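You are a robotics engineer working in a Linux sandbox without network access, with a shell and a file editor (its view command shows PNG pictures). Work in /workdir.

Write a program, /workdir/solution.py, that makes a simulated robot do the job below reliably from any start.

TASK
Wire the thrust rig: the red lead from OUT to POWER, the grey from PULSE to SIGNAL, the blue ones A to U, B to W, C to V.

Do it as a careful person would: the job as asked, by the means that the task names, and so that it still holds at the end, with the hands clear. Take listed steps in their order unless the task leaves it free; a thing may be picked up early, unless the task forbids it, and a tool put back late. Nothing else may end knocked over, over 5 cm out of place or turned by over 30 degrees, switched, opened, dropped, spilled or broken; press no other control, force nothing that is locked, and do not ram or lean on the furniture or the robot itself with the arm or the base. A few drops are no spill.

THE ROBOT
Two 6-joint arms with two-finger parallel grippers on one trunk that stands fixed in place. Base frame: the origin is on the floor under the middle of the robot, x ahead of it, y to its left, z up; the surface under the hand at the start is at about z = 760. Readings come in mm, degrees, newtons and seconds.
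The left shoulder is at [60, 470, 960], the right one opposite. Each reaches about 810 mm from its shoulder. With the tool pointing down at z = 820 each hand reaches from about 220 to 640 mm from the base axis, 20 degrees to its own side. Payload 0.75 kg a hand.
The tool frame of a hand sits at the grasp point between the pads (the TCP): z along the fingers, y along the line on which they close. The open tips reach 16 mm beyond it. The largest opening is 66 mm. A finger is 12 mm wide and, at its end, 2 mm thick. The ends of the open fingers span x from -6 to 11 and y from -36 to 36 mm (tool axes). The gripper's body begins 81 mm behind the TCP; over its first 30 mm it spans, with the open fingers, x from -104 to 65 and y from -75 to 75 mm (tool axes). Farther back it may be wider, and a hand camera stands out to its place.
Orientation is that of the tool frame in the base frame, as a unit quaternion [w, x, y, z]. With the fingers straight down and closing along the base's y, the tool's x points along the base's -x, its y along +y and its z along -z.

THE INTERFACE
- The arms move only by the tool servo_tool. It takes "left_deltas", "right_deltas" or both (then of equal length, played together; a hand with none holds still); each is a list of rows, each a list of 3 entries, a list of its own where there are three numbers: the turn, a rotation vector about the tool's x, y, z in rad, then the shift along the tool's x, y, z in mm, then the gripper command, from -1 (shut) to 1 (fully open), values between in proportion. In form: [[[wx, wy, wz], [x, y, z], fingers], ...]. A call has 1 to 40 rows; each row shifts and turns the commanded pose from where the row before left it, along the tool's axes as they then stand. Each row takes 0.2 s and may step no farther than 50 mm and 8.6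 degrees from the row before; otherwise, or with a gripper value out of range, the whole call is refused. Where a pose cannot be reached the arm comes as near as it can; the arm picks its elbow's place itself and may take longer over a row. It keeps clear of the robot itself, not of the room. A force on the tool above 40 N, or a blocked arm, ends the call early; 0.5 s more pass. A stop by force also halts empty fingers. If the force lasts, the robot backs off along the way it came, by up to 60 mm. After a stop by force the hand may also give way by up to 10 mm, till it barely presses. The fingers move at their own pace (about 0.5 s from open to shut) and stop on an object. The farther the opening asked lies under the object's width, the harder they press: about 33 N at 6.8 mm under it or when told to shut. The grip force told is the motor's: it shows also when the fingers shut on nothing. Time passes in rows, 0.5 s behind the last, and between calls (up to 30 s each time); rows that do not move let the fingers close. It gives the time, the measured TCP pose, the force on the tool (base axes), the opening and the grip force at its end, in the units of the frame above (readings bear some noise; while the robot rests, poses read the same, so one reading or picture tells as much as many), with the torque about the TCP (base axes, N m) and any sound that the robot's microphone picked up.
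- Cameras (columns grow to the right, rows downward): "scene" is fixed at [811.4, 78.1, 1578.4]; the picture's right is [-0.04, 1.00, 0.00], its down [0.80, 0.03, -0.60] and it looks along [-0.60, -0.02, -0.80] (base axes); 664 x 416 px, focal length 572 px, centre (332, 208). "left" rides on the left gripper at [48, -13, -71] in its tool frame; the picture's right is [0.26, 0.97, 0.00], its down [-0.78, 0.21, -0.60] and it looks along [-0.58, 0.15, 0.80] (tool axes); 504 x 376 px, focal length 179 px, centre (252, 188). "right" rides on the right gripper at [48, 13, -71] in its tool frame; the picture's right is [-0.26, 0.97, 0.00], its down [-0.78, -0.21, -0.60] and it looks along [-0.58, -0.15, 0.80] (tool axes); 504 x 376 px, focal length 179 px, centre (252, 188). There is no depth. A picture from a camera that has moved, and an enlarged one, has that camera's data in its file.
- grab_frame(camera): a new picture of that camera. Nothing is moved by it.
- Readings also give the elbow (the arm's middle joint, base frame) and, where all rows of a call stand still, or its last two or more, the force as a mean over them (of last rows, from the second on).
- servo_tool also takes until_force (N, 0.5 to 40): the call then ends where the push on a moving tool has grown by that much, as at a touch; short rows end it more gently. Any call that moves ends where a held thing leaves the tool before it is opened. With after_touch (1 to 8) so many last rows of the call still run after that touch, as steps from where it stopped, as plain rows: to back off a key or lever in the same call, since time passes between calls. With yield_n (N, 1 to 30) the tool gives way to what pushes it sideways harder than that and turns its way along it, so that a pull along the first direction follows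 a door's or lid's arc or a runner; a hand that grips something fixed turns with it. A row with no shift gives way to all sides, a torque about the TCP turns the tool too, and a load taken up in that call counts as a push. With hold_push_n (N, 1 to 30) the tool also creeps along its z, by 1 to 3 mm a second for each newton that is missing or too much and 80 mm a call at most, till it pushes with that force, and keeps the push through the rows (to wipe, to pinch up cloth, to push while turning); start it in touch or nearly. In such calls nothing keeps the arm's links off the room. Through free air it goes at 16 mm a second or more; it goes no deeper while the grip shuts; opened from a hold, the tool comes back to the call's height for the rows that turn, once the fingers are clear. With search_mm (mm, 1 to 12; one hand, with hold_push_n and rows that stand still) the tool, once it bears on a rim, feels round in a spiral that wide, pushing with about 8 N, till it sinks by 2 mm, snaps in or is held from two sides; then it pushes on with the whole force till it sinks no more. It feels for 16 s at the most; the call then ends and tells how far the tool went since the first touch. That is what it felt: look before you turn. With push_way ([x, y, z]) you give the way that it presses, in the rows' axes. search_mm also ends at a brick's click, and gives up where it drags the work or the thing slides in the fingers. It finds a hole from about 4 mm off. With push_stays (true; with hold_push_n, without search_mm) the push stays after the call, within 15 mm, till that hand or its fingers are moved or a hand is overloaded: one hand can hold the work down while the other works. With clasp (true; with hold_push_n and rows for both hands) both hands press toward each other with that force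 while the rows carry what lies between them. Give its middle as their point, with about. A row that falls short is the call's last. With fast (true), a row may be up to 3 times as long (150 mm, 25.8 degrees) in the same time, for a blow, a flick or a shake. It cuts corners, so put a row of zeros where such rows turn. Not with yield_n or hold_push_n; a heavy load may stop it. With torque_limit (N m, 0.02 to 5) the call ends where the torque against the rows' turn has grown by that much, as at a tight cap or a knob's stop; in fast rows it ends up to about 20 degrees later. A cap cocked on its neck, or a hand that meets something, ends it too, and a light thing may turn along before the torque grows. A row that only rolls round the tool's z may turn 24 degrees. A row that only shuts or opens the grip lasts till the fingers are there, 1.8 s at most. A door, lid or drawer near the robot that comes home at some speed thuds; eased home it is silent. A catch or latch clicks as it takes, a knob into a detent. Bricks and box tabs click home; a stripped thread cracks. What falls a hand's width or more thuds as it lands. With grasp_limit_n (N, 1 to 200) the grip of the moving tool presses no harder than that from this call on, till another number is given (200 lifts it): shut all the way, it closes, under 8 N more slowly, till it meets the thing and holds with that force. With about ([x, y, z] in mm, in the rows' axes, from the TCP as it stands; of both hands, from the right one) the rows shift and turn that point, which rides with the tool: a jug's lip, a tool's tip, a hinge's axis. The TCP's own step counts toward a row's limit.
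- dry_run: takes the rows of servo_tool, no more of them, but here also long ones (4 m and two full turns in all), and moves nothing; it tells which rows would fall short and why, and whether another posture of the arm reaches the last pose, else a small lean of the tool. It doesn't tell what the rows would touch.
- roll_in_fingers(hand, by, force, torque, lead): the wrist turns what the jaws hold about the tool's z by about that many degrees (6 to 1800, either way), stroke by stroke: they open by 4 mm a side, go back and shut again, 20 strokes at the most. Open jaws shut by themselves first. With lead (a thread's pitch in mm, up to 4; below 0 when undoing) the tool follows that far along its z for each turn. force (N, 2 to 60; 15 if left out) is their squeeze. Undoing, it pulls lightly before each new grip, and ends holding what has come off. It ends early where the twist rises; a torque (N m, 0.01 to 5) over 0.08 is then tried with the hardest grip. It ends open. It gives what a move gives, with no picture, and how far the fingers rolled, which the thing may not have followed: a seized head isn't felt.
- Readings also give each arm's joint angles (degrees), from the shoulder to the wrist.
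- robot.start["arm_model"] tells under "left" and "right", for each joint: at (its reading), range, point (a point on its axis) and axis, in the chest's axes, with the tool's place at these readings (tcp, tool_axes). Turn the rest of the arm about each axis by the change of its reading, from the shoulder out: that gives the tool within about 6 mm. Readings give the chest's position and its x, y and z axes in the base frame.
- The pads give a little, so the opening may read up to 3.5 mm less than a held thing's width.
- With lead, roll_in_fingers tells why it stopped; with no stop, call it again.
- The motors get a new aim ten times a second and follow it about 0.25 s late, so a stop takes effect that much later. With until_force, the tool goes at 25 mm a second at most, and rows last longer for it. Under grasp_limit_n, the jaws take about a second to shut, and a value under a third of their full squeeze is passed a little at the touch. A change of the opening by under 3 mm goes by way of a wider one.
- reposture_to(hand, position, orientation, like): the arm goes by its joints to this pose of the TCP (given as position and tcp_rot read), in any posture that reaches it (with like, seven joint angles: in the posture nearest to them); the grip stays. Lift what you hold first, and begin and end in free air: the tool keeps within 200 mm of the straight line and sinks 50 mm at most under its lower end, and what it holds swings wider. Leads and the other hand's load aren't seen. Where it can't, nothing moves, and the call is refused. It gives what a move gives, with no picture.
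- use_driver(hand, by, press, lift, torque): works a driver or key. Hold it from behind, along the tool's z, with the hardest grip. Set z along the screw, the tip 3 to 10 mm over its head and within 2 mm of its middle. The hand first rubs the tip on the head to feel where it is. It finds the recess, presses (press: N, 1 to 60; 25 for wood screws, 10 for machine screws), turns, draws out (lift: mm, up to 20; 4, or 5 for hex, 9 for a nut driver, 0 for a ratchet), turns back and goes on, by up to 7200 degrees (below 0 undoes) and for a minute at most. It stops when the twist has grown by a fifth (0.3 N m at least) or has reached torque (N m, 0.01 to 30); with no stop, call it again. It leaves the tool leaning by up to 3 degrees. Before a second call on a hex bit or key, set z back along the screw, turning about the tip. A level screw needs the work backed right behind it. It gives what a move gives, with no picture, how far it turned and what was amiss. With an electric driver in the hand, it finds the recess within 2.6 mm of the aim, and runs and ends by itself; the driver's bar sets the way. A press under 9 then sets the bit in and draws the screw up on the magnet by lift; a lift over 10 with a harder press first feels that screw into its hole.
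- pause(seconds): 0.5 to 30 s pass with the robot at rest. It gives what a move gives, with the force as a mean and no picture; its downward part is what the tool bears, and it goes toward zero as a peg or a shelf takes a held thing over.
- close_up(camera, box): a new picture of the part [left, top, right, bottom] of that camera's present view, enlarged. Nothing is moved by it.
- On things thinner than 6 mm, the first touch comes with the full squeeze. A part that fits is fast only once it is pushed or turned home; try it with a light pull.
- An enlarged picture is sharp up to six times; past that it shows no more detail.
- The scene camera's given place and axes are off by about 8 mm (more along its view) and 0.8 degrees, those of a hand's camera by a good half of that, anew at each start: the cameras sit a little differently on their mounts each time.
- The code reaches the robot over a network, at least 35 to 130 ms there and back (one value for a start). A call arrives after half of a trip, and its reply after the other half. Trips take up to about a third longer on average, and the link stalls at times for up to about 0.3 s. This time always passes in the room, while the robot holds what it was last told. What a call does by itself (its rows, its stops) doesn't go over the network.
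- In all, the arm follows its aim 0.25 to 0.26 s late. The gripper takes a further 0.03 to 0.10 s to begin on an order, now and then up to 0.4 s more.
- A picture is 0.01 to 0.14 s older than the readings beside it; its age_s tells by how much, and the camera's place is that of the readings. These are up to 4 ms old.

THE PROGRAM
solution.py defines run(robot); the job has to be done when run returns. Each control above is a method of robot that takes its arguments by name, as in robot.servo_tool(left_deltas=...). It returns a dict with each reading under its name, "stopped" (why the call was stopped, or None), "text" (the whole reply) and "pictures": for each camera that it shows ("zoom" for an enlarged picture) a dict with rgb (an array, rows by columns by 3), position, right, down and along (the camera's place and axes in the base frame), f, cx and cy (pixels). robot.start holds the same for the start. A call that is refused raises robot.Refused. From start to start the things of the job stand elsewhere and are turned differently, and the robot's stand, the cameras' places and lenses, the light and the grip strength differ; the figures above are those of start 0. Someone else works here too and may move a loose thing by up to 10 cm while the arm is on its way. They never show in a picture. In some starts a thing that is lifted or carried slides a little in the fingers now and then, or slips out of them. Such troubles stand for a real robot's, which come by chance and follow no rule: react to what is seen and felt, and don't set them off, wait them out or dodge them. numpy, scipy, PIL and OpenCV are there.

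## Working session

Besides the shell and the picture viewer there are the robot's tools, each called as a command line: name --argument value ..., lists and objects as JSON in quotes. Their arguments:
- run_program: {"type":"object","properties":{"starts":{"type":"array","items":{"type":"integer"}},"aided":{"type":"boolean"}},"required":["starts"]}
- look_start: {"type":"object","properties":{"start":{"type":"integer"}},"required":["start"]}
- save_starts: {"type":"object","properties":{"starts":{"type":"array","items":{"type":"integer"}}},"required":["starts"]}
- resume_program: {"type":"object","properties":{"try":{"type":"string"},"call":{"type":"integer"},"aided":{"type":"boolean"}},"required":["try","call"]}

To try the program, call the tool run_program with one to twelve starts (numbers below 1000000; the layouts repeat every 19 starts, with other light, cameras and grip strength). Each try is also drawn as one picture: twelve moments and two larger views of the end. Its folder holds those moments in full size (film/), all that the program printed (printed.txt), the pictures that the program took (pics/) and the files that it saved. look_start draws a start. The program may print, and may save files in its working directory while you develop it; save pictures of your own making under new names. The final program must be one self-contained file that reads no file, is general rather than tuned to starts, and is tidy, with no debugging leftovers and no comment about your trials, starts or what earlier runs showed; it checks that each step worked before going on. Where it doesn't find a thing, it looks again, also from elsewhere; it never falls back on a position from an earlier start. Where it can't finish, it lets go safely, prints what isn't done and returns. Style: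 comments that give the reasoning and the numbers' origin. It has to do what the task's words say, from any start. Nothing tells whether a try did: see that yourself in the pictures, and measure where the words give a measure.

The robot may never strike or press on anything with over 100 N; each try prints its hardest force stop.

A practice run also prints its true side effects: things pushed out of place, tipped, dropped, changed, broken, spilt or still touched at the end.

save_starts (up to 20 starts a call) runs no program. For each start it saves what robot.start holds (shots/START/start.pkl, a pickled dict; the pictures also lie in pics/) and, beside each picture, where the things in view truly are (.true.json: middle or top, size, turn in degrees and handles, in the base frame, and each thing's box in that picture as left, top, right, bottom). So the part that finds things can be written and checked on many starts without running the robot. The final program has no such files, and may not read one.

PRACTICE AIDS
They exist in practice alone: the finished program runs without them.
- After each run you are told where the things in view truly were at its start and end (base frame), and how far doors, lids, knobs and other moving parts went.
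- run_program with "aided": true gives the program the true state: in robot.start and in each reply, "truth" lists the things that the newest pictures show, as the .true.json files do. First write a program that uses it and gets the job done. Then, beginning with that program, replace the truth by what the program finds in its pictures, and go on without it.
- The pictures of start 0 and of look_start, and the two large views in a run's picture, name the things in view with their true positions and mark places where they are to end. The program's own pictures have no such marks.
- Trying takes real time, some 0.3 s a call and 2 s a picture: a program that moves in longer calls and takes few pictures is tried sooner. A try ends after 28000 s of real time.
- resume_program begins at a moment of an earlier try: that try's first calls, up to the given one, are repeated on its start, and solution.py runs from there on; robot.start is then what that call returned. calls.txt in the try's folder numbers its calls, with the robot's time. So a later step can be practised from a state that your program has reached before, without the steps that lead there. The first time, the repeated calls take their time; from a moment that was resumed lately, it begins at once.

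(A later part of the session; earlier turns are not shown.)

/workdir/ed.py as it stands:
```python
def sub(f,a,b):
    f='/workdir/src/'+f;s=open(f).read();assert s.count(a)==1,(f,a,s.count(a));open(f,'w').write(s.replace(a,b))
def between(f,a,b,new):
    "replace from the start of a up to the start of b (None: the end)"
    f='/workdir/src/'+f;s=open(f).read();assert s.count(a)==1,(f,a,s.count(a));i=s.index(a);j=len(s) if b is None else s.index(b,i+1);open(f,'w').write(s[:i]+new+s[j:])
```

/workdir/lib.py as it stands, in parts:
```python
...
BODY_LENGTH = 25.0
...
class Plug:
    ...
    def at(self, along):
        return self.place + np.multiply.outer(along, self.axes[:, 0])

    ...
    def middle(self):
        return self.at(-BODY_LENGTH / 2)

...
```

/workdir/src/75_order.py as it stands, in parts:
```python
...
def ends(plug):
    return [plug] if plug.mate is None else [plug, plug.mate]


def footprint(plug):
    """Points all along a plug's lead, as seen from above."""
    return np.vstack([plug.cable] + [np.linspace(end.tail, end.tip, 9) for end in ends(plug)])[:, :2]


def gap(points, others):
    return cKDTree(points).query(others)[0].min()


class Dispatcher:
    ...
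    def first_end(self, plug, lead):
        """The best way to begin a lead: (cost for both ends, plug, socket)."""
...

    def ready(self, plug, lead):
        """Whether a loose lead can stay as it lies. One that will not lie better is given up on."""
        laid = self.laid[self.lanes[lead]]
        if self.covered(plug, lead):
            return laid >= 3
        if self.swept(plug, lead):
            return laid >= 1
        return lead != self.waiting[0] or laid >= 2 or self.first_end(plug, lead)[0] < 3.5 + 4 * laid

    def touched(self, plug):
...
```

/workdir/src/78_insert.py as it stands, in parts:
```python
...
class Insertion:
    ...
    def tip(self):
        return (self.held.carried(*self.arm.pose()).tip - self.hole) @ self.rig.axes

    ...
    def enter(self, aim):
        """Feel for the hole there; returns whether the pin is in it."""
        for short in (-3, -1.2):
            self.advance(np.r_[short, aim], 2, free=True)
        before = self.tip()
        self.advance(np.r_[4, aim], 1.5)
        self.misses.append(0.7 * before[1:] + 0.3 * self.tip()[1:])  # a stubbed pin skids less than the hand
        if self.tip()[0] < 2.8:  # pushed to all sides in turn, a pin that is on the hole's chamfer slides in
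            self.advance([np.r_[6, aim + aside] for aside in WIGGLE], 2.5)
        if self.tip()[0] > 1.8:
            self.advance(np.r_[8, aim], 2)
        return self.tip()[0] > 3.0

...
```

View /workdir/v/m.png

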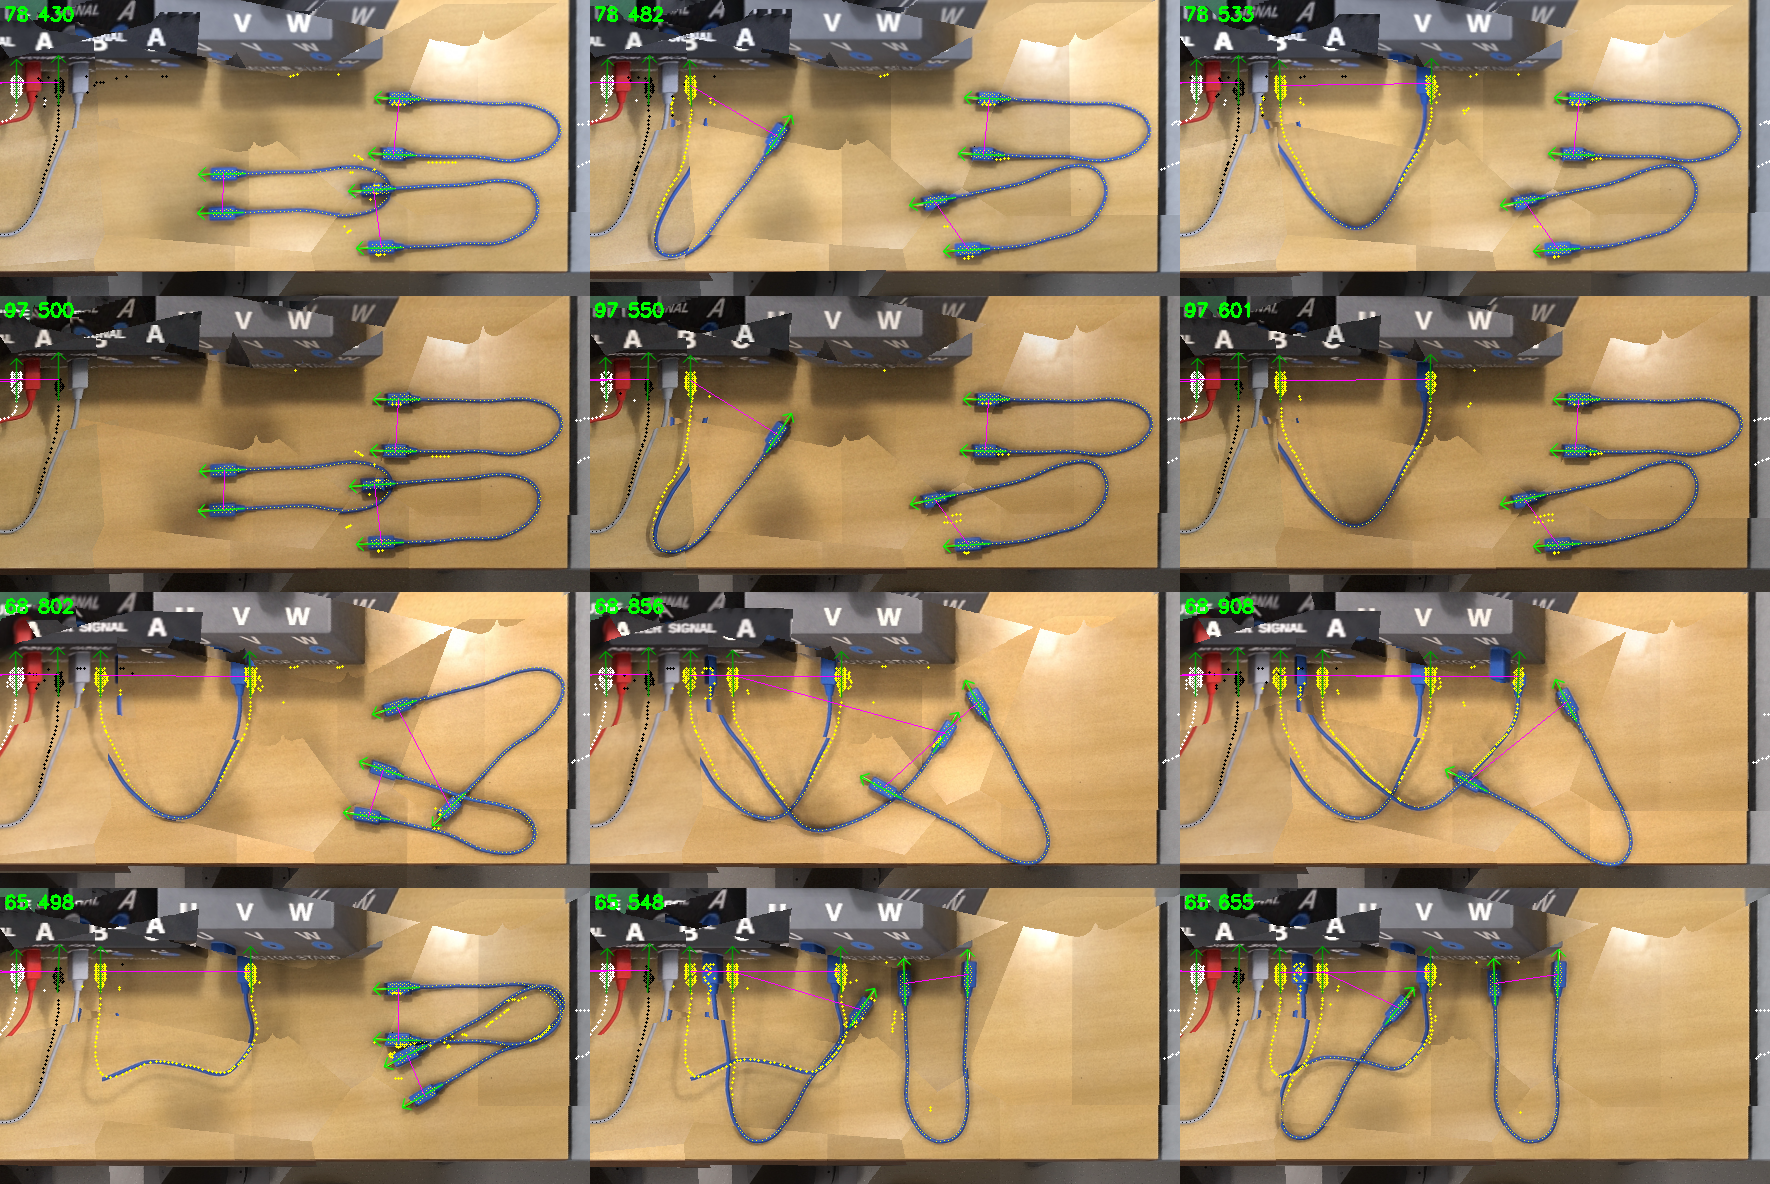

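```bash
cd /workdir && cat /tmp/bash_jobs.1000/60e2e94f8c4b/stdout | tail -5; python3 - <<'E'
from ed import *
sub('75_order.py','''    def ready(self, plug, lead):''','''    def hooked(self, plug):
        """Whether a lead lies across the body of another's plug, and would drag that along."""
        return any(gap(footprint(plug), [end.middle[:2], end.at(-BODY_LENGTH)[:2]]) < 12
                   for other in self.loose if other is not plug for end in ends(other))

    def ready(self, plug, lead):''')
sub('75_order.py','''        return lead != self.waiting[0] or laid >= 2 or self.first_end(plug, lead)[0] < 3.5 + 4 * laid
''','''        if lead != self.waiting[0] or laid >= 2:
            return True
        return not self.hooked(plug) and self.first_end(plug, lead)[0] < 3.5 + 4 * laid
''')
sub('78_insert.py','''        if self.tip()[0] > 1.8:
''','''        if self.tip()[0] > 0.8:  # a stretched arm may trail by 4 mm even in the hole, so only going on tells
''')
E
python3 build.py dbg; L=0 python3 wo.py 029_start97 500 024_start78 430; L=1 python3 wo.py 023_start68 802 023_start65 498 023_start66 263; grep -E "DUE|TOW|LAY" runs/029_start97/log.txt
```

```text
025_start93 | OUT  34 124  34 | PULSE 314 314 314 | A  85 206  85 | B  29  29  16
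025_start94 | OUT  54 107  54 | PULSE 346 346 346 | A  34 153  34 | B  17  17  17
025_start95 | OUT  53  98  53 | PULSE 333 333 333 | A  46 176  46 | B  16  17  14
025_start96 | OUT  51 111  51 | PULSE 339 339 339 | A  37 176  37 | B  20  25  10
029_start97 | OUT 115 115 115 | PULSE 405 405 405 | A   2 105   2 | B  31  44   8
029_start97 500 move_lead [-143. -123.] 93 right (array([-136., -276.]), 118, 2.3) 
    DUE A(-143,-122) 5.58  LAY A [-136.35 -275.79] cost 2.31 right pitch 0
024_start78 430 move_lead [-103. -123.] 91 right (array([-138., -275.]), 118, 2.3) 
    DUE A(-103,-123) 5.56  LAY A [-137.56 -274.7 ] cost 2.30 right pitch 0
023_start68 802 move_lead [-154. -268.] 81 right (array([-176., -433.]), -18, 0.0) 
    DUE B(-153,-267) 0.51  TOW B [-176.35 -432.96] cost 0.00 right pitch 0
023_start65 498 plug_in [-137. -324.] 121 B right (array([-136., -324.]), 121, 0.0) 
    DUE B(-136,-323) 22.00  first end 3.33
023_start66 263 plug_in [-56. 129.] 86 POWER left (array([-56., 129.]), 86, 0.4) 
    first end 1.30
0 [82 94s] DUE OUT(18,330) PULSE(-165,265) A(-151,19) B(-124,-47) C(-27,-140) 0.48
0 [82 94s] LAY PULSE [-200.57  103.25] cost 0.00 left pitch 0
0 [119 156s] DUE OUT(18,330) A(-151,19) B(-164,-44) C(-28,-140) 0.54
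0 [119 156s] TOW B [-154.51 -211.27] cost 0.00 right pitch 0
0 [155 199s] DUE OUT(18,330) C(-28,-140) A(-143,-122) 0.01
0 [155 199s] TOW OUT [-45.06 181.17] cost 0.00 left pitch 0
0 [191 249s] DUE C(-68,-139) A(-103,-123) 4.57
0 [191 249s] TOW C [ -61.81 -302.16] cost 0.00 right pitch 0
0 [701 923s] DUE C(-84,-295) 0.03
0 [701 923s] TOW C [ -60.31 -460.27] cost 0.00 right pitch 0
```

```bash
cd /workdir && python3 sv.py 029_start97 82 119 155 191 227 277 && echo ok
```

```text
ok
```

View /workdir/v/m.png

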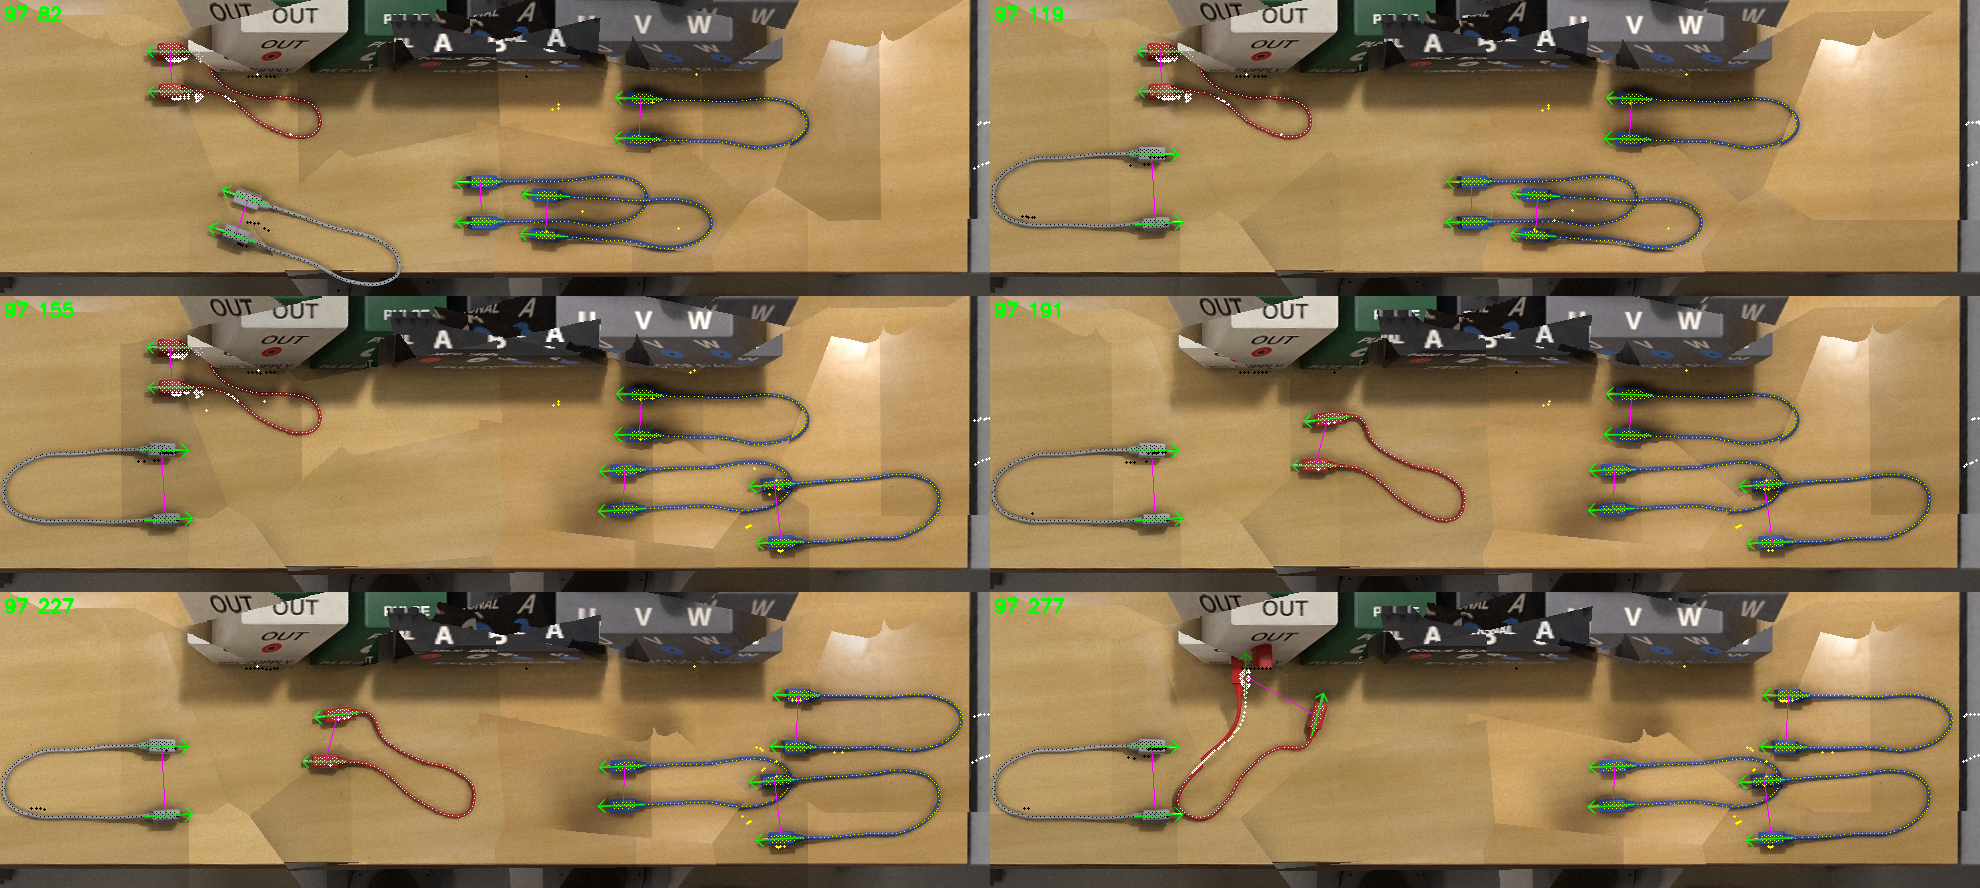

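run_program --starts '[116,135,154,173,122,123,125,126,128,119,120,127]'

```text
start 116: the program ran to its end; ended at 1302 s after 955 calls; force stops 0; side effects: none; picture: runs/030_start116/film.png
truly, at the start (base frame, mm): red rig lead middle [440.0, 233.0, 762.0]; red rig plug middle [449.0, 323.0, 766.0], turned 109.0 degrees; red rig plug middle [489.0, 325.0, 766.0], turned 23.0 degrees; grey rig lead middle [291.0, 156.0, 762.0]; grey rig plug middle [308.0, 262.0, 766.0], turned 34.0 degrees; grey rig plug middle [345.0, 248.0, 766.0], turned 63.0 degrees; blue rig lead middle [340.0, -89.0, 762.0]; blue rig plug middle [319.0, 15.0, 766.0], turned 76.0 degrees; blue rig plug middle [359.0, 15.0, 766.0], turned 103.0 degrees; blue rig lead middle [419.0, -248.0, 762.0]; blue rig plug middle [402.0, -144.0, 766.0], turned 73.0 degrees; blue rig plug middle [442.0, -145.0, 766.0], turned 101.0 degrees; blue rig lead middle [319.0, -154.0, 763.0]; blue rig plug middle [306.0, -49.0, 766.0], turned 16.0 degrees; blue rig plug middle [346.0, -52.0, 766.0], turned -70.0 degrees
truly, at the end (base frame, mm): red rig lead middle [376.0, 168.0, 779.0]; red rig plug middle [461.0, 235.0, 796.0], turned -146.0 degrees; red rig plug middle [461.0, 74.0, 796.0], turned -98.0 degrees; grey rig lead middle [363.0, 89.0, 779.0]; grey rig plug middle [464.0, 145.0, 796.0], turned -158.0 degrees; grey rig plug middle [463.0, 32.0, 796.0], turned -91.0 degrees; blue rig lead middle [367.0, -81.0, 778.0]; blue rig plug middle [463.0, -10.0, 796.0], turned 89.0 degrees; blue rig plug middle [463.0, -161.0, 796.0], turned 84.0 degrees; blue rig lead middle [363.0, -151.0, 779.0]; blue rig plug middle [462.0, -94.0, 796.0], turned -113.0 degrees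; blue rig plug middle [463.0, -205.0, 796.0], turned 52.0 degrees; blue rig lead middle [374.0, -150.0, 780.0]; blue rig plug middle [463.0, -52.0, 796.0], turned 93.0 degrees; blue rig plug middle [463.0, -249.0, 796.0], turned -122.0 degrees; motor arm middle [383.0, -554.0, 754.0], turned 2.0 degrees
truly, parts that move: transmitter bind button slides from 0 (shut) to 2 (open) mm: -0 at the start, -0 to -0 on the way, -0 at the end; fourth motor turns from 0 (shut) to 360 (open) degrees: 0 at the start, 0 to 0 on the way, 0 at the end
All five leads are wired.

start 135: the program ran to its end; ended at 1223 s after 925 calls; force stops 0; side effects: none; picture: runs/030_start135/film.png
truly, at the start (base frame, mm): red rig lead middle [440.0, 233.0, 762.0]; red rig plug middle [449.0, 323.0, 766.0], turned 109.0 degrees; red rig plug middle [489.0, 325.0, 766.0], turned 23.0 degrees; grey rig lead middle [291.0, 156.0, 762.0]; grey rig plug middle [308.0, 262.0, 766.0], turned 34.0 degrees; grey rig plug middle [345.0, 248.0, 766.0], turned 63.0 degrees; blue rig lead middle [340.0, -89.0, 762.0]; blue rig plug middle [319.0, 15.0, 766.0], turned 76.0 degrees; blue rig plug middle [359.0, 15.0, 766.0], turned 103.0 degrees; blue rig lead middle [419.0, -248.0, 762.0]; blue rig plug middle [402.0, -144.0, 766.0], turned 73.0 degrees; blue rig plug middle [442.0, -145.0, 766.0], turned 101.0 degrees; blue rig lead middle [319.0, -154.0, 763.0]; blue rig plug middle [306.0, -49.0, 766.0], turned 16.0 degrees; blue rig plug middle [346.0, -52.0, 766.0], turned -70.0 degrees; sponge middle [625.0, -25.0, 769.0]
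truly, at the end (base frame, mm): red rig lead middle [376.0, 168.0, 779.0]; red rig plug middle [462.0, 235.0, 796.0], turned 173.0 degrees; red rig plug middle [462.0, 74.0, 796.0], turned -99.0 degrees; grey rig lead middle [364.0, 89.0, 779.0]; grey rig plug middle [464.0, 145.0, 796.0], turned 153.0 degrees; grey rig plug middle [464.0, 32.0, 796.0], turned -90.0 degrees; blue rig lead middle [367.0, -82.0, 778.0]; blue rig plug middle [462.0, -10.0, 796.0], turned 91.0 degrees; blue rig plug middle [463.0, -161.0, 796.0], turned 87.0 degrees; blue rig lead middle [363.0, -150.0, 779.0]; blue rig plug middle [462.0, -94.0, 796.0], turned -127.0 degrees; blue rig plug middle [463.0, -205.0, 796.0], turned -175.0 degrees; blue rig lead middle [374.0, -150.0, 780.0]; blue rig plug middle [462.0, -52.0, 796.0], turned 94.0 degrees; blue rig plug middle [463.0, -249.0, 796.0], turned 141.0 degrees; motor arm middle [383.0, -554.0, 754.0], turned 2.0 degrees
truly, parts that move: fourth motor turns from 0 (shut) to 360 (open) degrees: 0 at the start, 0 to 0 on the way, 0 at the end; transmitter bind button slides from 0 (shut) to 2 (open) mm: -0 at the start, -0 to -0 on the way, -0 at the end
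All five leads are wired.

start 154: the program ran to its end; ended at 1329 s after 933 calls; force stops 0; side effects: none; picture: runs/030_start154/film.png
truly, at the start (base frame, mm): red rig lead middle [440.0, 233.0, 762.0]; red rig plug middle [449.0, 323.0, 766.0], turned 109.0 degrees; red rig plug middle [489.0, 325.0, 766.0], turned 23.0 degrees; grey rig lead middle [291.0, 156.0, 762.0]; grey rig plug middle [308.0, 262.0, 766.0], turned 34.0 degrees; grey rig plug middle [345.0, 248.0, 766.0], turned 63.0 degrees; blue rig lead middle [340.0, -88.0, 762.0]; blue rig plug middle [319.0, 15.0, 766.0], turned 76.0 degrees; blue rig plug middle [359.0, 15.0, 766.0], turned 103.0 degrees; blue rig lead middle [419.0, -248.0, 762.0]; blue rig plug middle [402.0, -144.0, 766.0], turned 73.0 degrees; blue rig plug middle [442.0, -145.0, 766.0], turned 101.0 degrees; blue rig lead middle [319.0, -154.0, 763.0]; blue rig plug middle [306.0, -49.0, 766.0], turned 16.0 degrees; blue rig plug middle [346.0, -52.0, 766.0], turned -70.0 degrees; transmitter bind button middle [674.0, 107.0, 802.0], slid to -0.0 (shut 0.0, open 2.0)
truly, at the end (base frame, mm): red rig lead middle [376.0, 168.0, 778.0]; red rig plug middle [461.0, 235.0, 796.0], turned -100.0 degrees; red rig plug middle [462.0, 74.0, 796.0], turned -87.0 degrees; grey rig lead middle [363.0, 90.0, 778.0]; grey rig plug middle [464.0, 145.0, 796.0], turned -88.0 degrees; grey rig plug middle [463.0, 32.0, 796.0], turned -89.0 degrees; blue rig lead middle [375.0, -79.0, 784.0]; blue rig plug middle [463.0, -10.0, 796.0], turned 91.0 degrees; blue rig plug middle [462.0, -161.0, 796.0], turned 90.0 degrees; blue rig lead middle [363.0, -150.0, 779.0]; blue rig plug middle [463.0,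 -94.0, 796.0], turned 82.0 degrees; blue rig plug middle [463.0, -205.0, 796.0], turned 141.0 degrees; blue rig lead middle [375.0, -149.0, 778.0]; blue rig plug middle [462.0, -52.0, 796.0], turned 91.0 degrees; blue rig plug middle [462.0, -249.0, 796.0], turned -17.0 degrees; motor arm middle [383.0, -554.0, 754.0], turned 2.0 degrees
truly, parts that move: transmitter bind button slides from 0 (shut) to 2 (open) mm: -0 at the start, -0 to -0 on the way, -0 at the end; fourth motor turns from 0 (shut) to 360 (open) degrees: 0 at the start, 0 to 0 on the way, 0 at the end
All five leads are wired.

start 173: the program ran to its end; ended at 1261 s after 949 calls; force stops 0; side effects: none; picture: runs/030_start173/film.png
truly, at the start (base frame, mm): red rig lead middle [440.0, 233.0, 762.0]; red rig plug middle [449.0, 323.0, 766.0], turned 109.0 degrees; red rig plug middle [489.0, 325.0, 766.0], turned 23.0 degrees; grey rig lead middle [291.0, 156.0, 762.0]; grey rig plug middle [308.0, 262.0, 766.0], turned 34.0 degrees; grey rig plug middle [345.0, 248.0, 766.0], turned 63.0 degrees; blue rig lead middle [340.0, -89.0, 762.0]; blue rig plug middle [319.0, 15.0, 766.0], turned 76.0 degrees; blue rig plug middle [359.0, 15.0, 766.0], turned 103.0 degrees; blue rig lead middle [419.0, -248.0, 762.0]; blue rig plug middle [402.0, -144.0, 766.0], turned 73.0 degrees; blue rig plug middle [442.0, -145.0, 766.0], turned 101.0 degrees; blue rig lead middle [319.0, -154.0, 763.0]; blue rig plug middle [306.0, -49.0, 766.0], turned 16.0 degrees; blue rig plug middle [346.0, -52.0, 766.0], turned -70.0 degrees
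truly, at the end (base frame, mm): red rig lead middle [376.0, 168.0, 778.0]; red rig plug middle [461.0, 235.0, 796.0], turned -163.0 degrees; red rig plug middle [462.0, 74.0, 796.0], turned -82.0 degrees; grey rig lead middle [363.0, 89.0, 778.0]; grey rig plug middle [464.0, 145.0, 796.0], turned -28.0 degrees; grey rig plug middle [464.0, 32.0, 796.0], turned -91.0 degrees; blue rig lead middle [367.0, -83.0, 778.0]; blue rig plug middle [462.0, -10.0, 796.0], turned 89.0 degrees; blue rig plug middle [463.0, -161.0, 796.0], turned 46.0 degrees; blue rig lead middle [374.0, -152.0, 778.0]; blue rig plug middle [462.0, -52.0, 796.0], turned 94.0 degrees; blue rig plug middle [462.0, -249.0, 796.0], turned 36.0 degrees; blue rig lead middle [364.0, -146.0, 779.0]; blue rig plug middle [463.0, -94.0, 796.0], turned 80.0 degrees; blue rig plug middle [463.0, -205.0, 796.0], turned 153.0 degrees; motor arm middle [383.0, -554.0, 754.0], turned 2.0 degrees
truly, parts that move: transmitter bind button slides from 0 (shut) to 2 (open) mm: -0 at the start, -0 to -0 on the way, -0 at the end; fourth motor turns from 0 (shut) to 360 (open) degrees: 0 at the start, 0 to 0 on the way, 0 at the end
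All five leads are wired.

start 122: the program ran to its end; ended at 997 s after 771 calls; force stops 0; side effects: none; picture: runs/030_start122/film.png
truly, at the start (base frame, mm): red rig lead middle [443.0, 115.0, 762.0]; red rig plug middle [393.0, 199.0, 766.0], turned 141.0 degrees; red rig plug middle [427.0, 221.0, 766.0], turned 115.0 degrees; grey rig lead middle [343.0, 193.0, 762.0]; grey rig plug middle [324.0, 298.0, 766.0], turned 74.0 degrees; grey rig plug middle [364.0, 298.0, 766.0], turned 101.0 degrees; blue rig lead middle [412.0, -117.0, 768.0]; blue rig plug middle [391.0, -49.0, 766.0], turned 28.0 degrees; blue rig plug middle [429.0, -37.0, 766.0], turned -46.0 degrees; blue rig lead middle [398.0, -252.0, 762.0]; blue rig plug middle [400.0, -147.0, 766.0], turned 89.0 degrees; blue rig plug middle [439.0, -155.0, 766.0], turned 72.0 degrees; blue rig lead middle [389.0, -320.0, 763.0]; blue rig plug middle [284.0, -279.0, 766.0], turned 165.0 degrees; blue rig plug middle [368.0, -206.0, 767.0], turned -66.0 degrees; fourth propeller nut middle [605.0, 378.0, 869.0], turned -90.0 degrees
truly, at the end (base frame, mm): red rig lead middle [370.0, 161.0, 779.0]; red rig plug middle [461.0, 235.0, 796.0], turned -111.0 degrees; red rig plug middle [461.0, 74.0, 796.0], turned -136.0 degrees; grey rig lead middle [363.0, 88.0, 779.0]; grey rig plug middle [464.0, 145.0, 796.0], turned -138.0 degrees; grey rig plug middle [463.0, 32.0, 796.0], turned -91.0 degrees; blue rig lead middle [380.0, -81.0, 790.0]; blue rig plug middle [463.0, -10.0, 796.0], turned 93.0 degrees; blue rig plug middle [463.0, -161.0, 796.0], turned 105.0 degrees; blue rig lead middle [363.0, -151.0, 780.0]; blue rig plug middle [463.0, -94.0,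 796.0], turned 132.0 degrees; blue rig plug middle [463.0, -205.0, 796.0], turned -147.0 degrees; blue rig lead middle [374.0, -150.0, 780.0]; blue rig plug middle [462.0, -52.0, 796.0], turned 94.0 degrees; blue rig plug middle [462.0, -249.0, 796.0], turned 122.0 degrees; motor arm middle [383.0, -554.0, 754.0], turned 2.0 degrees
truly, parts that move: transmitter bind button slides from 0 (shut) to 2 (open) mm: -0 at the start, -0 to -0 on the way, -0 at the end; fourth motor turns from 0 (shut) to 360 (open) degrees: 0 at the start, 0 to 0 on the way, 0 at the end
All five leads are wired.

start 123: the program ran to its end; ended at 1157 s after 804 calls; force stops 0; side effects: none; picture: runs/030_start123/film.png
truly, at the start (base frame, mm): red rig lead middle [441.0, 85.0, 762.0]; red rig plug middle [388.0, 168.0, 766.0], turned 143.0 degrees; red rig plug middle [421.0, 190.0, 766.0], turned 118.0 degrees; grey rig lead middle [295.0, 105.0, 762.0]; grey rig plug middle [304.0, 211.0, 766.0], turned 56.0 degrees; grey rig plug middle [343.0, 200.0, 766.0], turned 84.0 degrees; blue rig lead middle [406.0, -37.0, 762.0]; blue rig plug middle [362.0, 58.0, 766.0], turned 88.0 degrees; blue rig plug middle [401.0, 68.0, 766.0], turned 116.0 degrees; blue rig lead middle [402.0, -259.0, 762.0]; blue rig plug middle [390.0, -154.0, 766.0], turned 70.0 degrees; blue rig plug middle [430.0, -157.0, 766.0], turned 98.0 degrees; blue rig lead middle [294.0, -312.0, 762.0]; blue rig plug middle [323.0, -211.0, 766.0], turned 32.0 degrees; blue rig plug middle [359.0, -229.0, 766.0], turned 47.0 degrees; fourth motor middle [605.0, 378.0, 834.0], turned to 0.0 degrees (shut 0.0, open 360.0)
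truly, at the end (base frame, mm): red rig lead middle [370.0, 161.0, 778.0]; red rig plug middle [462.0, 235.0, 796.0], turned -116.0 degrees; red rig plug middle [461.0, 74.0, 796.0], turned -102.0 degrees; grey rig lead middle [364.0, 90.0, 779.0]; grey rig plug middle [464.0, 145.0, 796.0], turned -14.0 degrees; grey rig plug middle [464.0, 32.0, 796.0], turned -91.0 degrees; blue rig lead middle [367.0, -85.0, 779.0]; blue rig plug middle [463.0, -10.0, 796.0], turned 91.0 degrees; blue rig plug middle [462.0, -161.0, 796.0], turned 131.0 degrees; blue rig lead middle [363.0, -149.0, 779.0]; blue rig plug middle [463.0, -94.0, 796.0], turned 25.0 degrees; blue rig plug middle [462.0, -205.0, 796.0], turned 119.0 degrees; blue rig lead middle [374.0, -150.0, 780.0]; blue rig plug middle [463.0, -52.0, 796.0], turned 93.0 degrees; blue rig plug middle [462.0, -249.0, 796.0], turned 121.0 degrees; motor arm middle [383.0, -554.0, 754.0], turned 2.0 degrees
truly, parts that move: fourth motor turns from 0 (shut) to 360 (open) degrees: 0 at the start, 0 to 0 on the way, 0 at the end; transmitter bind button slides from 0 (shut) to 2 (open) mm: -0 at the start, -0 to -0 on the way, -0 at the end
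All five leads are wired.

start 125: the program ran to its end; ended at 1102 s after 844 calls; force stops 0; side effects: none; picture: runs/030_start125/film.png
truly, at the start (base frame, mm): red rig lead middle [440.0, 274.0, 762.0]; red rig plug middle [407.0, 369.0, 766.0], turned -92.0 degrees; red rig plug middle [442.0, 380.0, 766.0], turned 91.0 degrees; grey rig lead middle [369.0, 254.0, 762.0]; grey rig plug middle [323.0, 358.0, 766.0], turned 102.0 degrees; grey rig plug middle [370.0, 354.0, 766.0], turned -161.0 degrees; blue rig lead middle [386.0, 50.0, 762.0]; blue rig plug middle [324.0, 135.0, 766.0], turned 98.0 degrees; blue rig plug middle [360.0, 152.0, 766.0], turned 130.0 degrees; blue rig lead middle [312.0, -79.0, 762.0]; blue rig plug middle [321.0, 26.0, 766.0], turned 58.0 degrees; blue rig plug middle [359.0, 16.0, 766.0], turned 87.0 degrees; blue rig lead middle [348.0, -170.0, 763.0]; blue rig plug middle [324.0, -67.0, 767.0], turned -88.0 degrees; blue rig plug middle [364.0, -66.0, 766.0], turned 121.0 degrees; fourth propeller nut middle [605.0, 478.0, 869.0], turned -90.0 degrees
truly, at the end (base frame, mm): red rig lead middle [369.0, 255.0, 779.0]; red rig plug middle [461.0, 335.0, 796.0], turned -169.0 degrees; red rig plug middle [462.0, 174.0, 796.0], turned 161.0 degrees; grey rig lead middle [363.0, 189.0, 779.0]; grey rig plug middle [464.0, 245.0, 796.0], turned -166.0 degrees; grey rig plug middle [464.0, 132.0, 796.0], turned 162.0 degrees; blue rig lead middle [367.0, 15.0, 779.0]; blue rig plug middle [463.0, 90.0, 796.0], turned -127.0 degrees; blue rig plug middle [463.0, -61.0, 796.0], turned 90.0 degrees; blue rig lead middle [374.0, -49.0, 781.0]; blue rig plug middle [463.0, -149.0, 796.0],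 turned 123.0 degrees; blue rig lead middle [363.0, -50.0, 780.0]; blue rig plug middle [463.0, 6.0, 796.0], turned 92.0 degrees; blue rig plug middle [463.0, -105.0, 796.0], turned 95.0 degrees; motor arm middle [383.0, -454.0, 754.0], turned 2.0 degrees; motor arm middle [387.0, -512.0, 754.0], turned -3.0 degrees
truly, parts that move: transmitter bind button slides from 0 (shut) to 2 (open) mm: -0 at the start, -0 to -0 on the way, -0 at the end; fourth motor turns from 0 (shut) to 360 (open) degrees: 0 at the start, 0 to 0 on the way, 0 at the end
All five leads are wired.

start 126: the program ran to its end; ended at 1911 s after 1494 calls; force stops 2, the hardest at 40 N; side effects: none; picture: runs/030_start126/film.png
truly, at the start (base frame, mm): red rig lead middle [367.0, 163.0, 762.0]; red rig plug middle [390.0, 265.0, 766.0], turned 86.0 degrees; red rig plug middle [426.0, 249.0, 766.0], turned 54.0 degrees; grey rig lead middle [246.0, 69.0, 762.0]; grey rig plug middle [249.0, 175.0, 766.0], turned 61.0 degrees; grey rig plug middle [289.0, 166.0, 766.0], turned 89.0 degrees; blue rig lead middle [314.0, -167.0, 762.0]; blue rig plug middle [350.0, -68.0, 766.0], turned 44.0 degrees; blue rig plug middle [384.0, -88.0, 766.0], turned 72.0 degrees; blue rig lead middle [387.0, -327.0, 762.0]; blue rig plug middle [346.0, -230.0, 766.0], turned 99.0 degrees; blue rig plug middle [385.0, -221.0, 766.0], turned 106.0 degrees; blue rig lead middle [304.0, -301.0, 762.0]; blue rig plug middle [256.0, -207.0, 766.0], turned 91.0 degrees; blue rig plug middle [295.0, -196.0, 766.0], turned 118.0 degrees; transmitter bind button middle [624.0, 7.0, 802.0], slid to -0.0 (shut 0.0, open 2.0)
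truly, at the end (base frame, mm): red rig lead middle [319.0, 55.0, 779.0]; red rig plug middle [411.0, 135.0, 796.0], turned -178.0 degrees; red rig plug middle [412.0, -26.0, 796.0], turned -95.0 degrees; grey rig lead middle [313.0, -12.0, 780.0]; grey rig plug middle [414.0, 45.0, 796.0], turned -124.0 degrees; grey rig plug middle [413.0, -68.0, 796.0], turned -91.0 degrees; blue rig lead middle [339.0, -225.0, 778.0]; blue rig plug middle [413.0, -261.0, 796.0], turned 90.0 degrees; blue rig plug middle [449.0, -225.0, 768.0], turned 100.0 degrees; blue rig lead middle [384.0, -291.0, 798.0]; blue rig plug middle [411.0, -305.0, 796.0], turned -48.0 degrees; blue rig plug middle [413.0, -194.0, 796.0], turned -90.0 degrees; blue rig lead middle [348.0, -252.0, 806.0]; blue rig plug middle [413.0, -152.0, 796.0], turned 105.0 degrees; blue rig plug middle [412.0, -349.0, 796.0], turned 77.0 degrees; yellow fuse middle [291.0, 652.0, 776.0], turned -85.0 degrees
truly, parts that move: transmitter bind button slides from 0 (shut) to 2 (open) mm: -0 at the start, -0 to -0 on the way, -0 at the end; fourth motor turns from 0 (shut) to 360 (open) degrees: 0 at the start, 0 to 0 on the way, 0 at the end
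Not wired: A to U. Last trouble: a blue plug is not to be seen.

start 128: the program ran to its end; ended at 1332 s after 959 calls; force stops 0; side effects: none; picture: runs/030_start128/film.png
truly, at the start (base frame, mm): red rig lead middle [542.0, 258.0, 811.0]; red rig plug middle [498.0, 307.0, 766.0], turned 86.0 degrees; red rig plug middle [535.0, 322.0, 766.0], turned 155.0 degrees; grey rig lead middle [421.0, 173.0, 762.0]; grey rig plug middle [356.0, 257.0, 766.0], turned 102.0 degrees; grey rig plug middle [392.0, 275.0, 766.0], turned 129.0 degrees; blue rig lead middle [448.0, -101.0, 762.0]; blue rig plug middle [389.0, -26.0, 766.0], turned 162.0 degrees; blue rig plug middle [425.0, -9.0, 766.0], turned 75.0 degrees; blue rig lead middle [474.0, -254.0, 762.0]; blue rig plug middle [444.0, -152.0, 766.0], turned 74.0 degrees; blue rig plug middle [484.0, -148.0, 766.0], turned 134.0 degrees; blue rig lead middle [344.0, -237.0, 762.0]; blue rig plug middle [367.0, -134.0, 766.0], turned 35.0 degrees; blue rig plug middle [404.0, -150.0, 766.0], turned 56.0 degrees
truly, at the end (base frame, mm): red rig lead middle [427.0, 153.0, 790.0]; red rig plug middle [511.0, 74.0, 796.0], turned -90.0 degrees; red rig plug middle [511.0, 235.0, 796.0], turned -90.0 degrees; grey rig lead middle [414.0, 88.0, 779.0]; grey rig plug middle [514.0, 145.0, 796.0], turned -157.0 degrees; grey rig plug middle [514.0, 32.0, 796.0], turned -91.0 degrees; blue rig lead middle [422.0, -81.0, 780.0]; blue rig plug middle [513.0, -10.0, 796.0], turned 90.0 degrees; blue rig plug middle [513.0, -161.0, 796.0], turned 141.0 degrees; blue rig lead middle [413.0, -151.0, 779.0]; blue rig plug middle [513.0, -94.0, 796.0], turned 89.0 degrees; blue rig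 plug middle [513.0, -205.0, 796.0], turned -156.0 degrees; blue rig lead middle [425.0, -150.0, 779.0]; blue rig plug middle [513.0, -52.0, 796.0], turned 91.0 degrees; blue rig plug middle [513.0, -249.0, 796.0], turned -140.0 degrees; motor arm middle [433.0, -554.0, 754.0], turned 2.0 degrees
truly, parts that move: transmitter bind button slides from 0 (shut) to 2 (open) mm: -0 at the start, -0 to -0 on the way, -0 at the end; fourth motor turns from 0 (shut) to 360 (open) degrees: 0 at the start, 0 to 0 on the way, 0 at the end
All five leads are wired.

start 119: the program ran to its end; ended at 1049 s after 814 calls; force stops 0; side effects: none; picture: runs/030_start119/film.png
truly, at the start (base frame, mm): red rig lead middle [442.0, 310.0, 762.0]; red rig plug middle [469.0, 411.0, 766.0], turned 84.0 degrees; red rig plug middle [505.0, 393.0, 766.0], turned 52.0 degrees; grey rig lead middle [359.0, 113.0, 762.0]; grey rig plug middle [353.0, 219.0, 766.0], turned 67.0 degrees; grey rig plug middle [393.0, 214.0, 766.0], turned 95.0 degrees; blue rig lead middle [467.0, -35.0, 767.0]; blue rig plug middle [441.0, 26.0, 766.0], turned 58.0 degrees; blue rig plug middle [472.0, 50.0, 766.0], turned -145.0 degrees; blue rig lead middle [463.0, -182.0, 762.0]; blue rig plug middle [448.0, -78.0, 766.0], turned 49.0 degrees; blue rig plug middle [488.0, -80.0, 766.0], turned 111.0 degrees; blue rig lead middle [360.0, -154.0, 762.0]; blue rig plug middle [351.0, -48.0, 766.0], turned 67.0 degrees; blue rig plug middle [391.0, -53.0, 766.0], turned 98.0 degrees
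truly, at the end (base frame, mm): red rig lead middle [419.0, 206.0, 779.0]; red rig plug middle [511.0, 285.0, 796.0], turned 175.0 degrees; red rig plug middle [511.0, 124.0, 796.0], turned -172.0 degrees; grey rig lead middle [413.0, 139.0, 779.0]; grey rig plug middle [514.0, 195.0, 796.0], turned -127.0 degrees; grey rig plug middle [513.0, 82.0, 796.0], turned -89.0 degrees; blue rig lead middle [429.0, -18.0, 795.0]; blue rig plug middle [512.0, 40.0, 796.0], turned 91.0 degrees; blue rig plug middle [512.0, -111.0, 796.0], turned 94.0 degrees; blue rig lead middle [413.0, -100.0, 780.0]; blue rig plug middle [512.0, -44.0, 796.0], turned 92.0 degrees; blue rig plug middle [513.0, -155.0, 796.0], turned 141.0 degrees; blue rig lead middle [424.0, -100.0, 781.0]; blue rig plug middle [512.0, -2.0, 796.0], turned 91.0 degrees; blue rig plug middle [512.0, -199.0, 796.0], turned 132.0 degrees; motor arm middle [433.0, -504.0, 754.0], turned 2.0 degrees
truly, parts that move: fourth motor turns from 0 (shut) to 360 (open) degrees: 0 at the start, 0 to 0 on the way, 0 at the end; transmitter bind button slides from 0 (shut) to 2 (open) mm: -0 at the start, -0 to -0 on the way, -0 at the end
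All five leads are wired.

start 120: the program ran to its end; ended at 1193 s after 827 calls; force stops 0; side effects: none; picture: runs/030_start120/film.png
truly, at the start (base frame, mm): red rig lead middle [417.0, 242.0, 762.0]; red rig plug middle [388.0, 343.0, 766.0], turned 115.0 degrees; red rig plug middle [428.0, 346.0, 766.0], turned 83.0 degrees; grey rig lead middle [295.0, 160.0, 762.0]; grey rig plug middle [331.0, 261.0, 766.0], turned 30.0 degrees; grey rig plug middle [366.0, 240.0, 766.0], turned 38.0 degrees; blue rig lead middle [394.0, -76.0, 772.0]; blue rig plug middle [358.0, 1.0, 766.0], turned 91.0 degrees; blue rig plug middle [397.0, -7.0, 766.0], turned 135.0 degrees; blue rig lead middle [407.0, -210.0, 762.0]; blue rig plug middle [385.0, -107.0, 766.0], turned 71.0 degrees; blue rig plug middle [425.0, -106.0, 766.0], turned 95.0 degrees; blue rig lead middle [305.0, -156.0, 762.0]; blue rig plug middle [313.0, -50.0, 766.0], turned 57.0 degrees; blue rig plug middle [351.0, -61.0, 766.0], turned 67.0 degrees; sponge middle [625.0, 25.0, 769.0]
truly, at the end (base frame, mm): red rig lead middle [369.0, 205.0, 778.0]; red rig plug middle [462.0, 285.0, 796.0], turned -106.0 degrees; red rig plug middle [461.0, 124.0, 796.0], turned 1.0 degrees; grey rig lead middle [363.0, 139.0, 778.0]; grey rig plug middle [464.0, 195.0, 796.0], turned 69.0 degrees; grey rig plug middle [464.0, 82.0, 796.0], turned -78.0 degrees; blue rig lead middle [382.0, -26.0, 779.0]; blue rig plug middle [463.0, -111.0, 796.0], turned -71.0 degrees; blue rig plug middle [463.0, 40.0, 796.0], turned -89.0 degrees; blue rig lead middle [363.0, -101.0, 779.0]; blue rig plug middle [463.0, -44.0, 796.0], turned 92.0 degrees; blue rig plug middle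 [462.0, -155.0, 796.0], turned 129.0 degrees; blue rig lead middle [375.0, -99.0, 780.0]; blue rig plug middle [463.0, -2.0, 796.0], turned 91.0 degrees; blue rig plug middle [463.0, -199.0, 796.0], turned 54.0 degrees; motor arm middle [383.0, -504.0, 754.0], turned 2.0 degrees
truly, parts that move: transmitter bind button slides from 0 (shut) to 2 (open) mm: -0 at the start, -0 to -0 on the way, -0 at the end; fourth motor turns from 0 (shut) to 360 (open) degrees: 0 at the start, 0 to 0 on the way, 0 at the end
All five leads are wired.

start 127: the program ran to its end; ended at 1160 s after 853 calls; force stops 0; side effects: none; picture: runs/030_start127/film.png
truly, at the start (base frame, mm): red rig lead middle [410.0, 221.0, 763.0]; red rig plug middle [409.0, 292.0, 766.0], turned 121.0 degrees; red rig plug middle [443.0, 313.0, 766.0], turned 68.0 degrees; grey rig lead middle [308.0, 81.0, 762.0]; grey rig plug middle [263.0, 174.0, 766.0], turned 112.0 degrees; grey rig plug middle [300.0, 189.0, 766.0], turned 114.0 degrees; blue rig lead middle [386.0, -80.0, 762.0]; blue rig plug middle [337.0, 12.0, 766.0], turned 113.0 degrees; blue rig plug middle [375.0, 26.0, 766.0], turned 112.0 degrees; blue rig lead middle [324.0, -203.0, 767.0]; blue rig plug middle [273.0, -110.0, 766.0], turned 113.0 degrees; blue rig plug middle [312.0, -105.0, 766.0], turned 27.0 degrees; blue rig lead middle [269.0, -283.0, 762.0]; blue rig plug middle [287.0, -179.0, 766.0], turned 57.0 degrees; blue rig plug middle [325.0, -193.0, 766.0], turned 14.0 degrees; transmitter bind button middle [624.0, 57.0, 802.0], slid to -0.0 (shut 0.0, open 2.0)
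truly, at the end (base frame, mm): red rig lead middle [328.0, 121.0, 779.0]; red rig plug middle [412.0, 185.0, 796.0], turned -37.0 degrees; red rig plug middle [411.0, 24.0, 796.0], turned -100.0 degrees; grey rig lead middle [314.0, 45.0, 778.0]; grey rig plug middle [414.0, 95.0, 796.0], turned -40.0 degrees; grey rig plug middle [414.0, -18.0, 796.0], turned -90.0 degrees; blue rig lead middle [317.0, -134.0, 778.0]; blue rig plug middle [413.0, -60.0, 796.0], turned 101.0 degrees; blue rig plug middle [413.0, -211.0, 796.0], turned 133.0 degrees; blue rig lead middle [315.0, -211.0, 782.0]; blue rig plug middle [412.0, -144.0, 796.0], turned -121.0 degrees; blue rig plug middle [413.0, -255.0, 796.0], turned 122.0 degrees; blue rig lead middle [324.0, -200.0, 781.0]; blue rig plug middle [413.0, -102.0, 796.0], turned 108.0 degrees; blue rig plug middle [413.0, -299.0, 796.0], turned 118.0 degrees; motor arm middle [333.0, -604.0, 754.0], turned 2.0 degrees
truly, parts that move: transmitter bind button slides from 0 (shut) to 2 (open) mm: -0 at the start, -0 to -0 on the way, -0 at the end; fourth motor turns from 0 (shut) to 360 (open) degrees: 0 at the start, 0 to 0 on the way, 0 at the end
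All five leads are wired.
```

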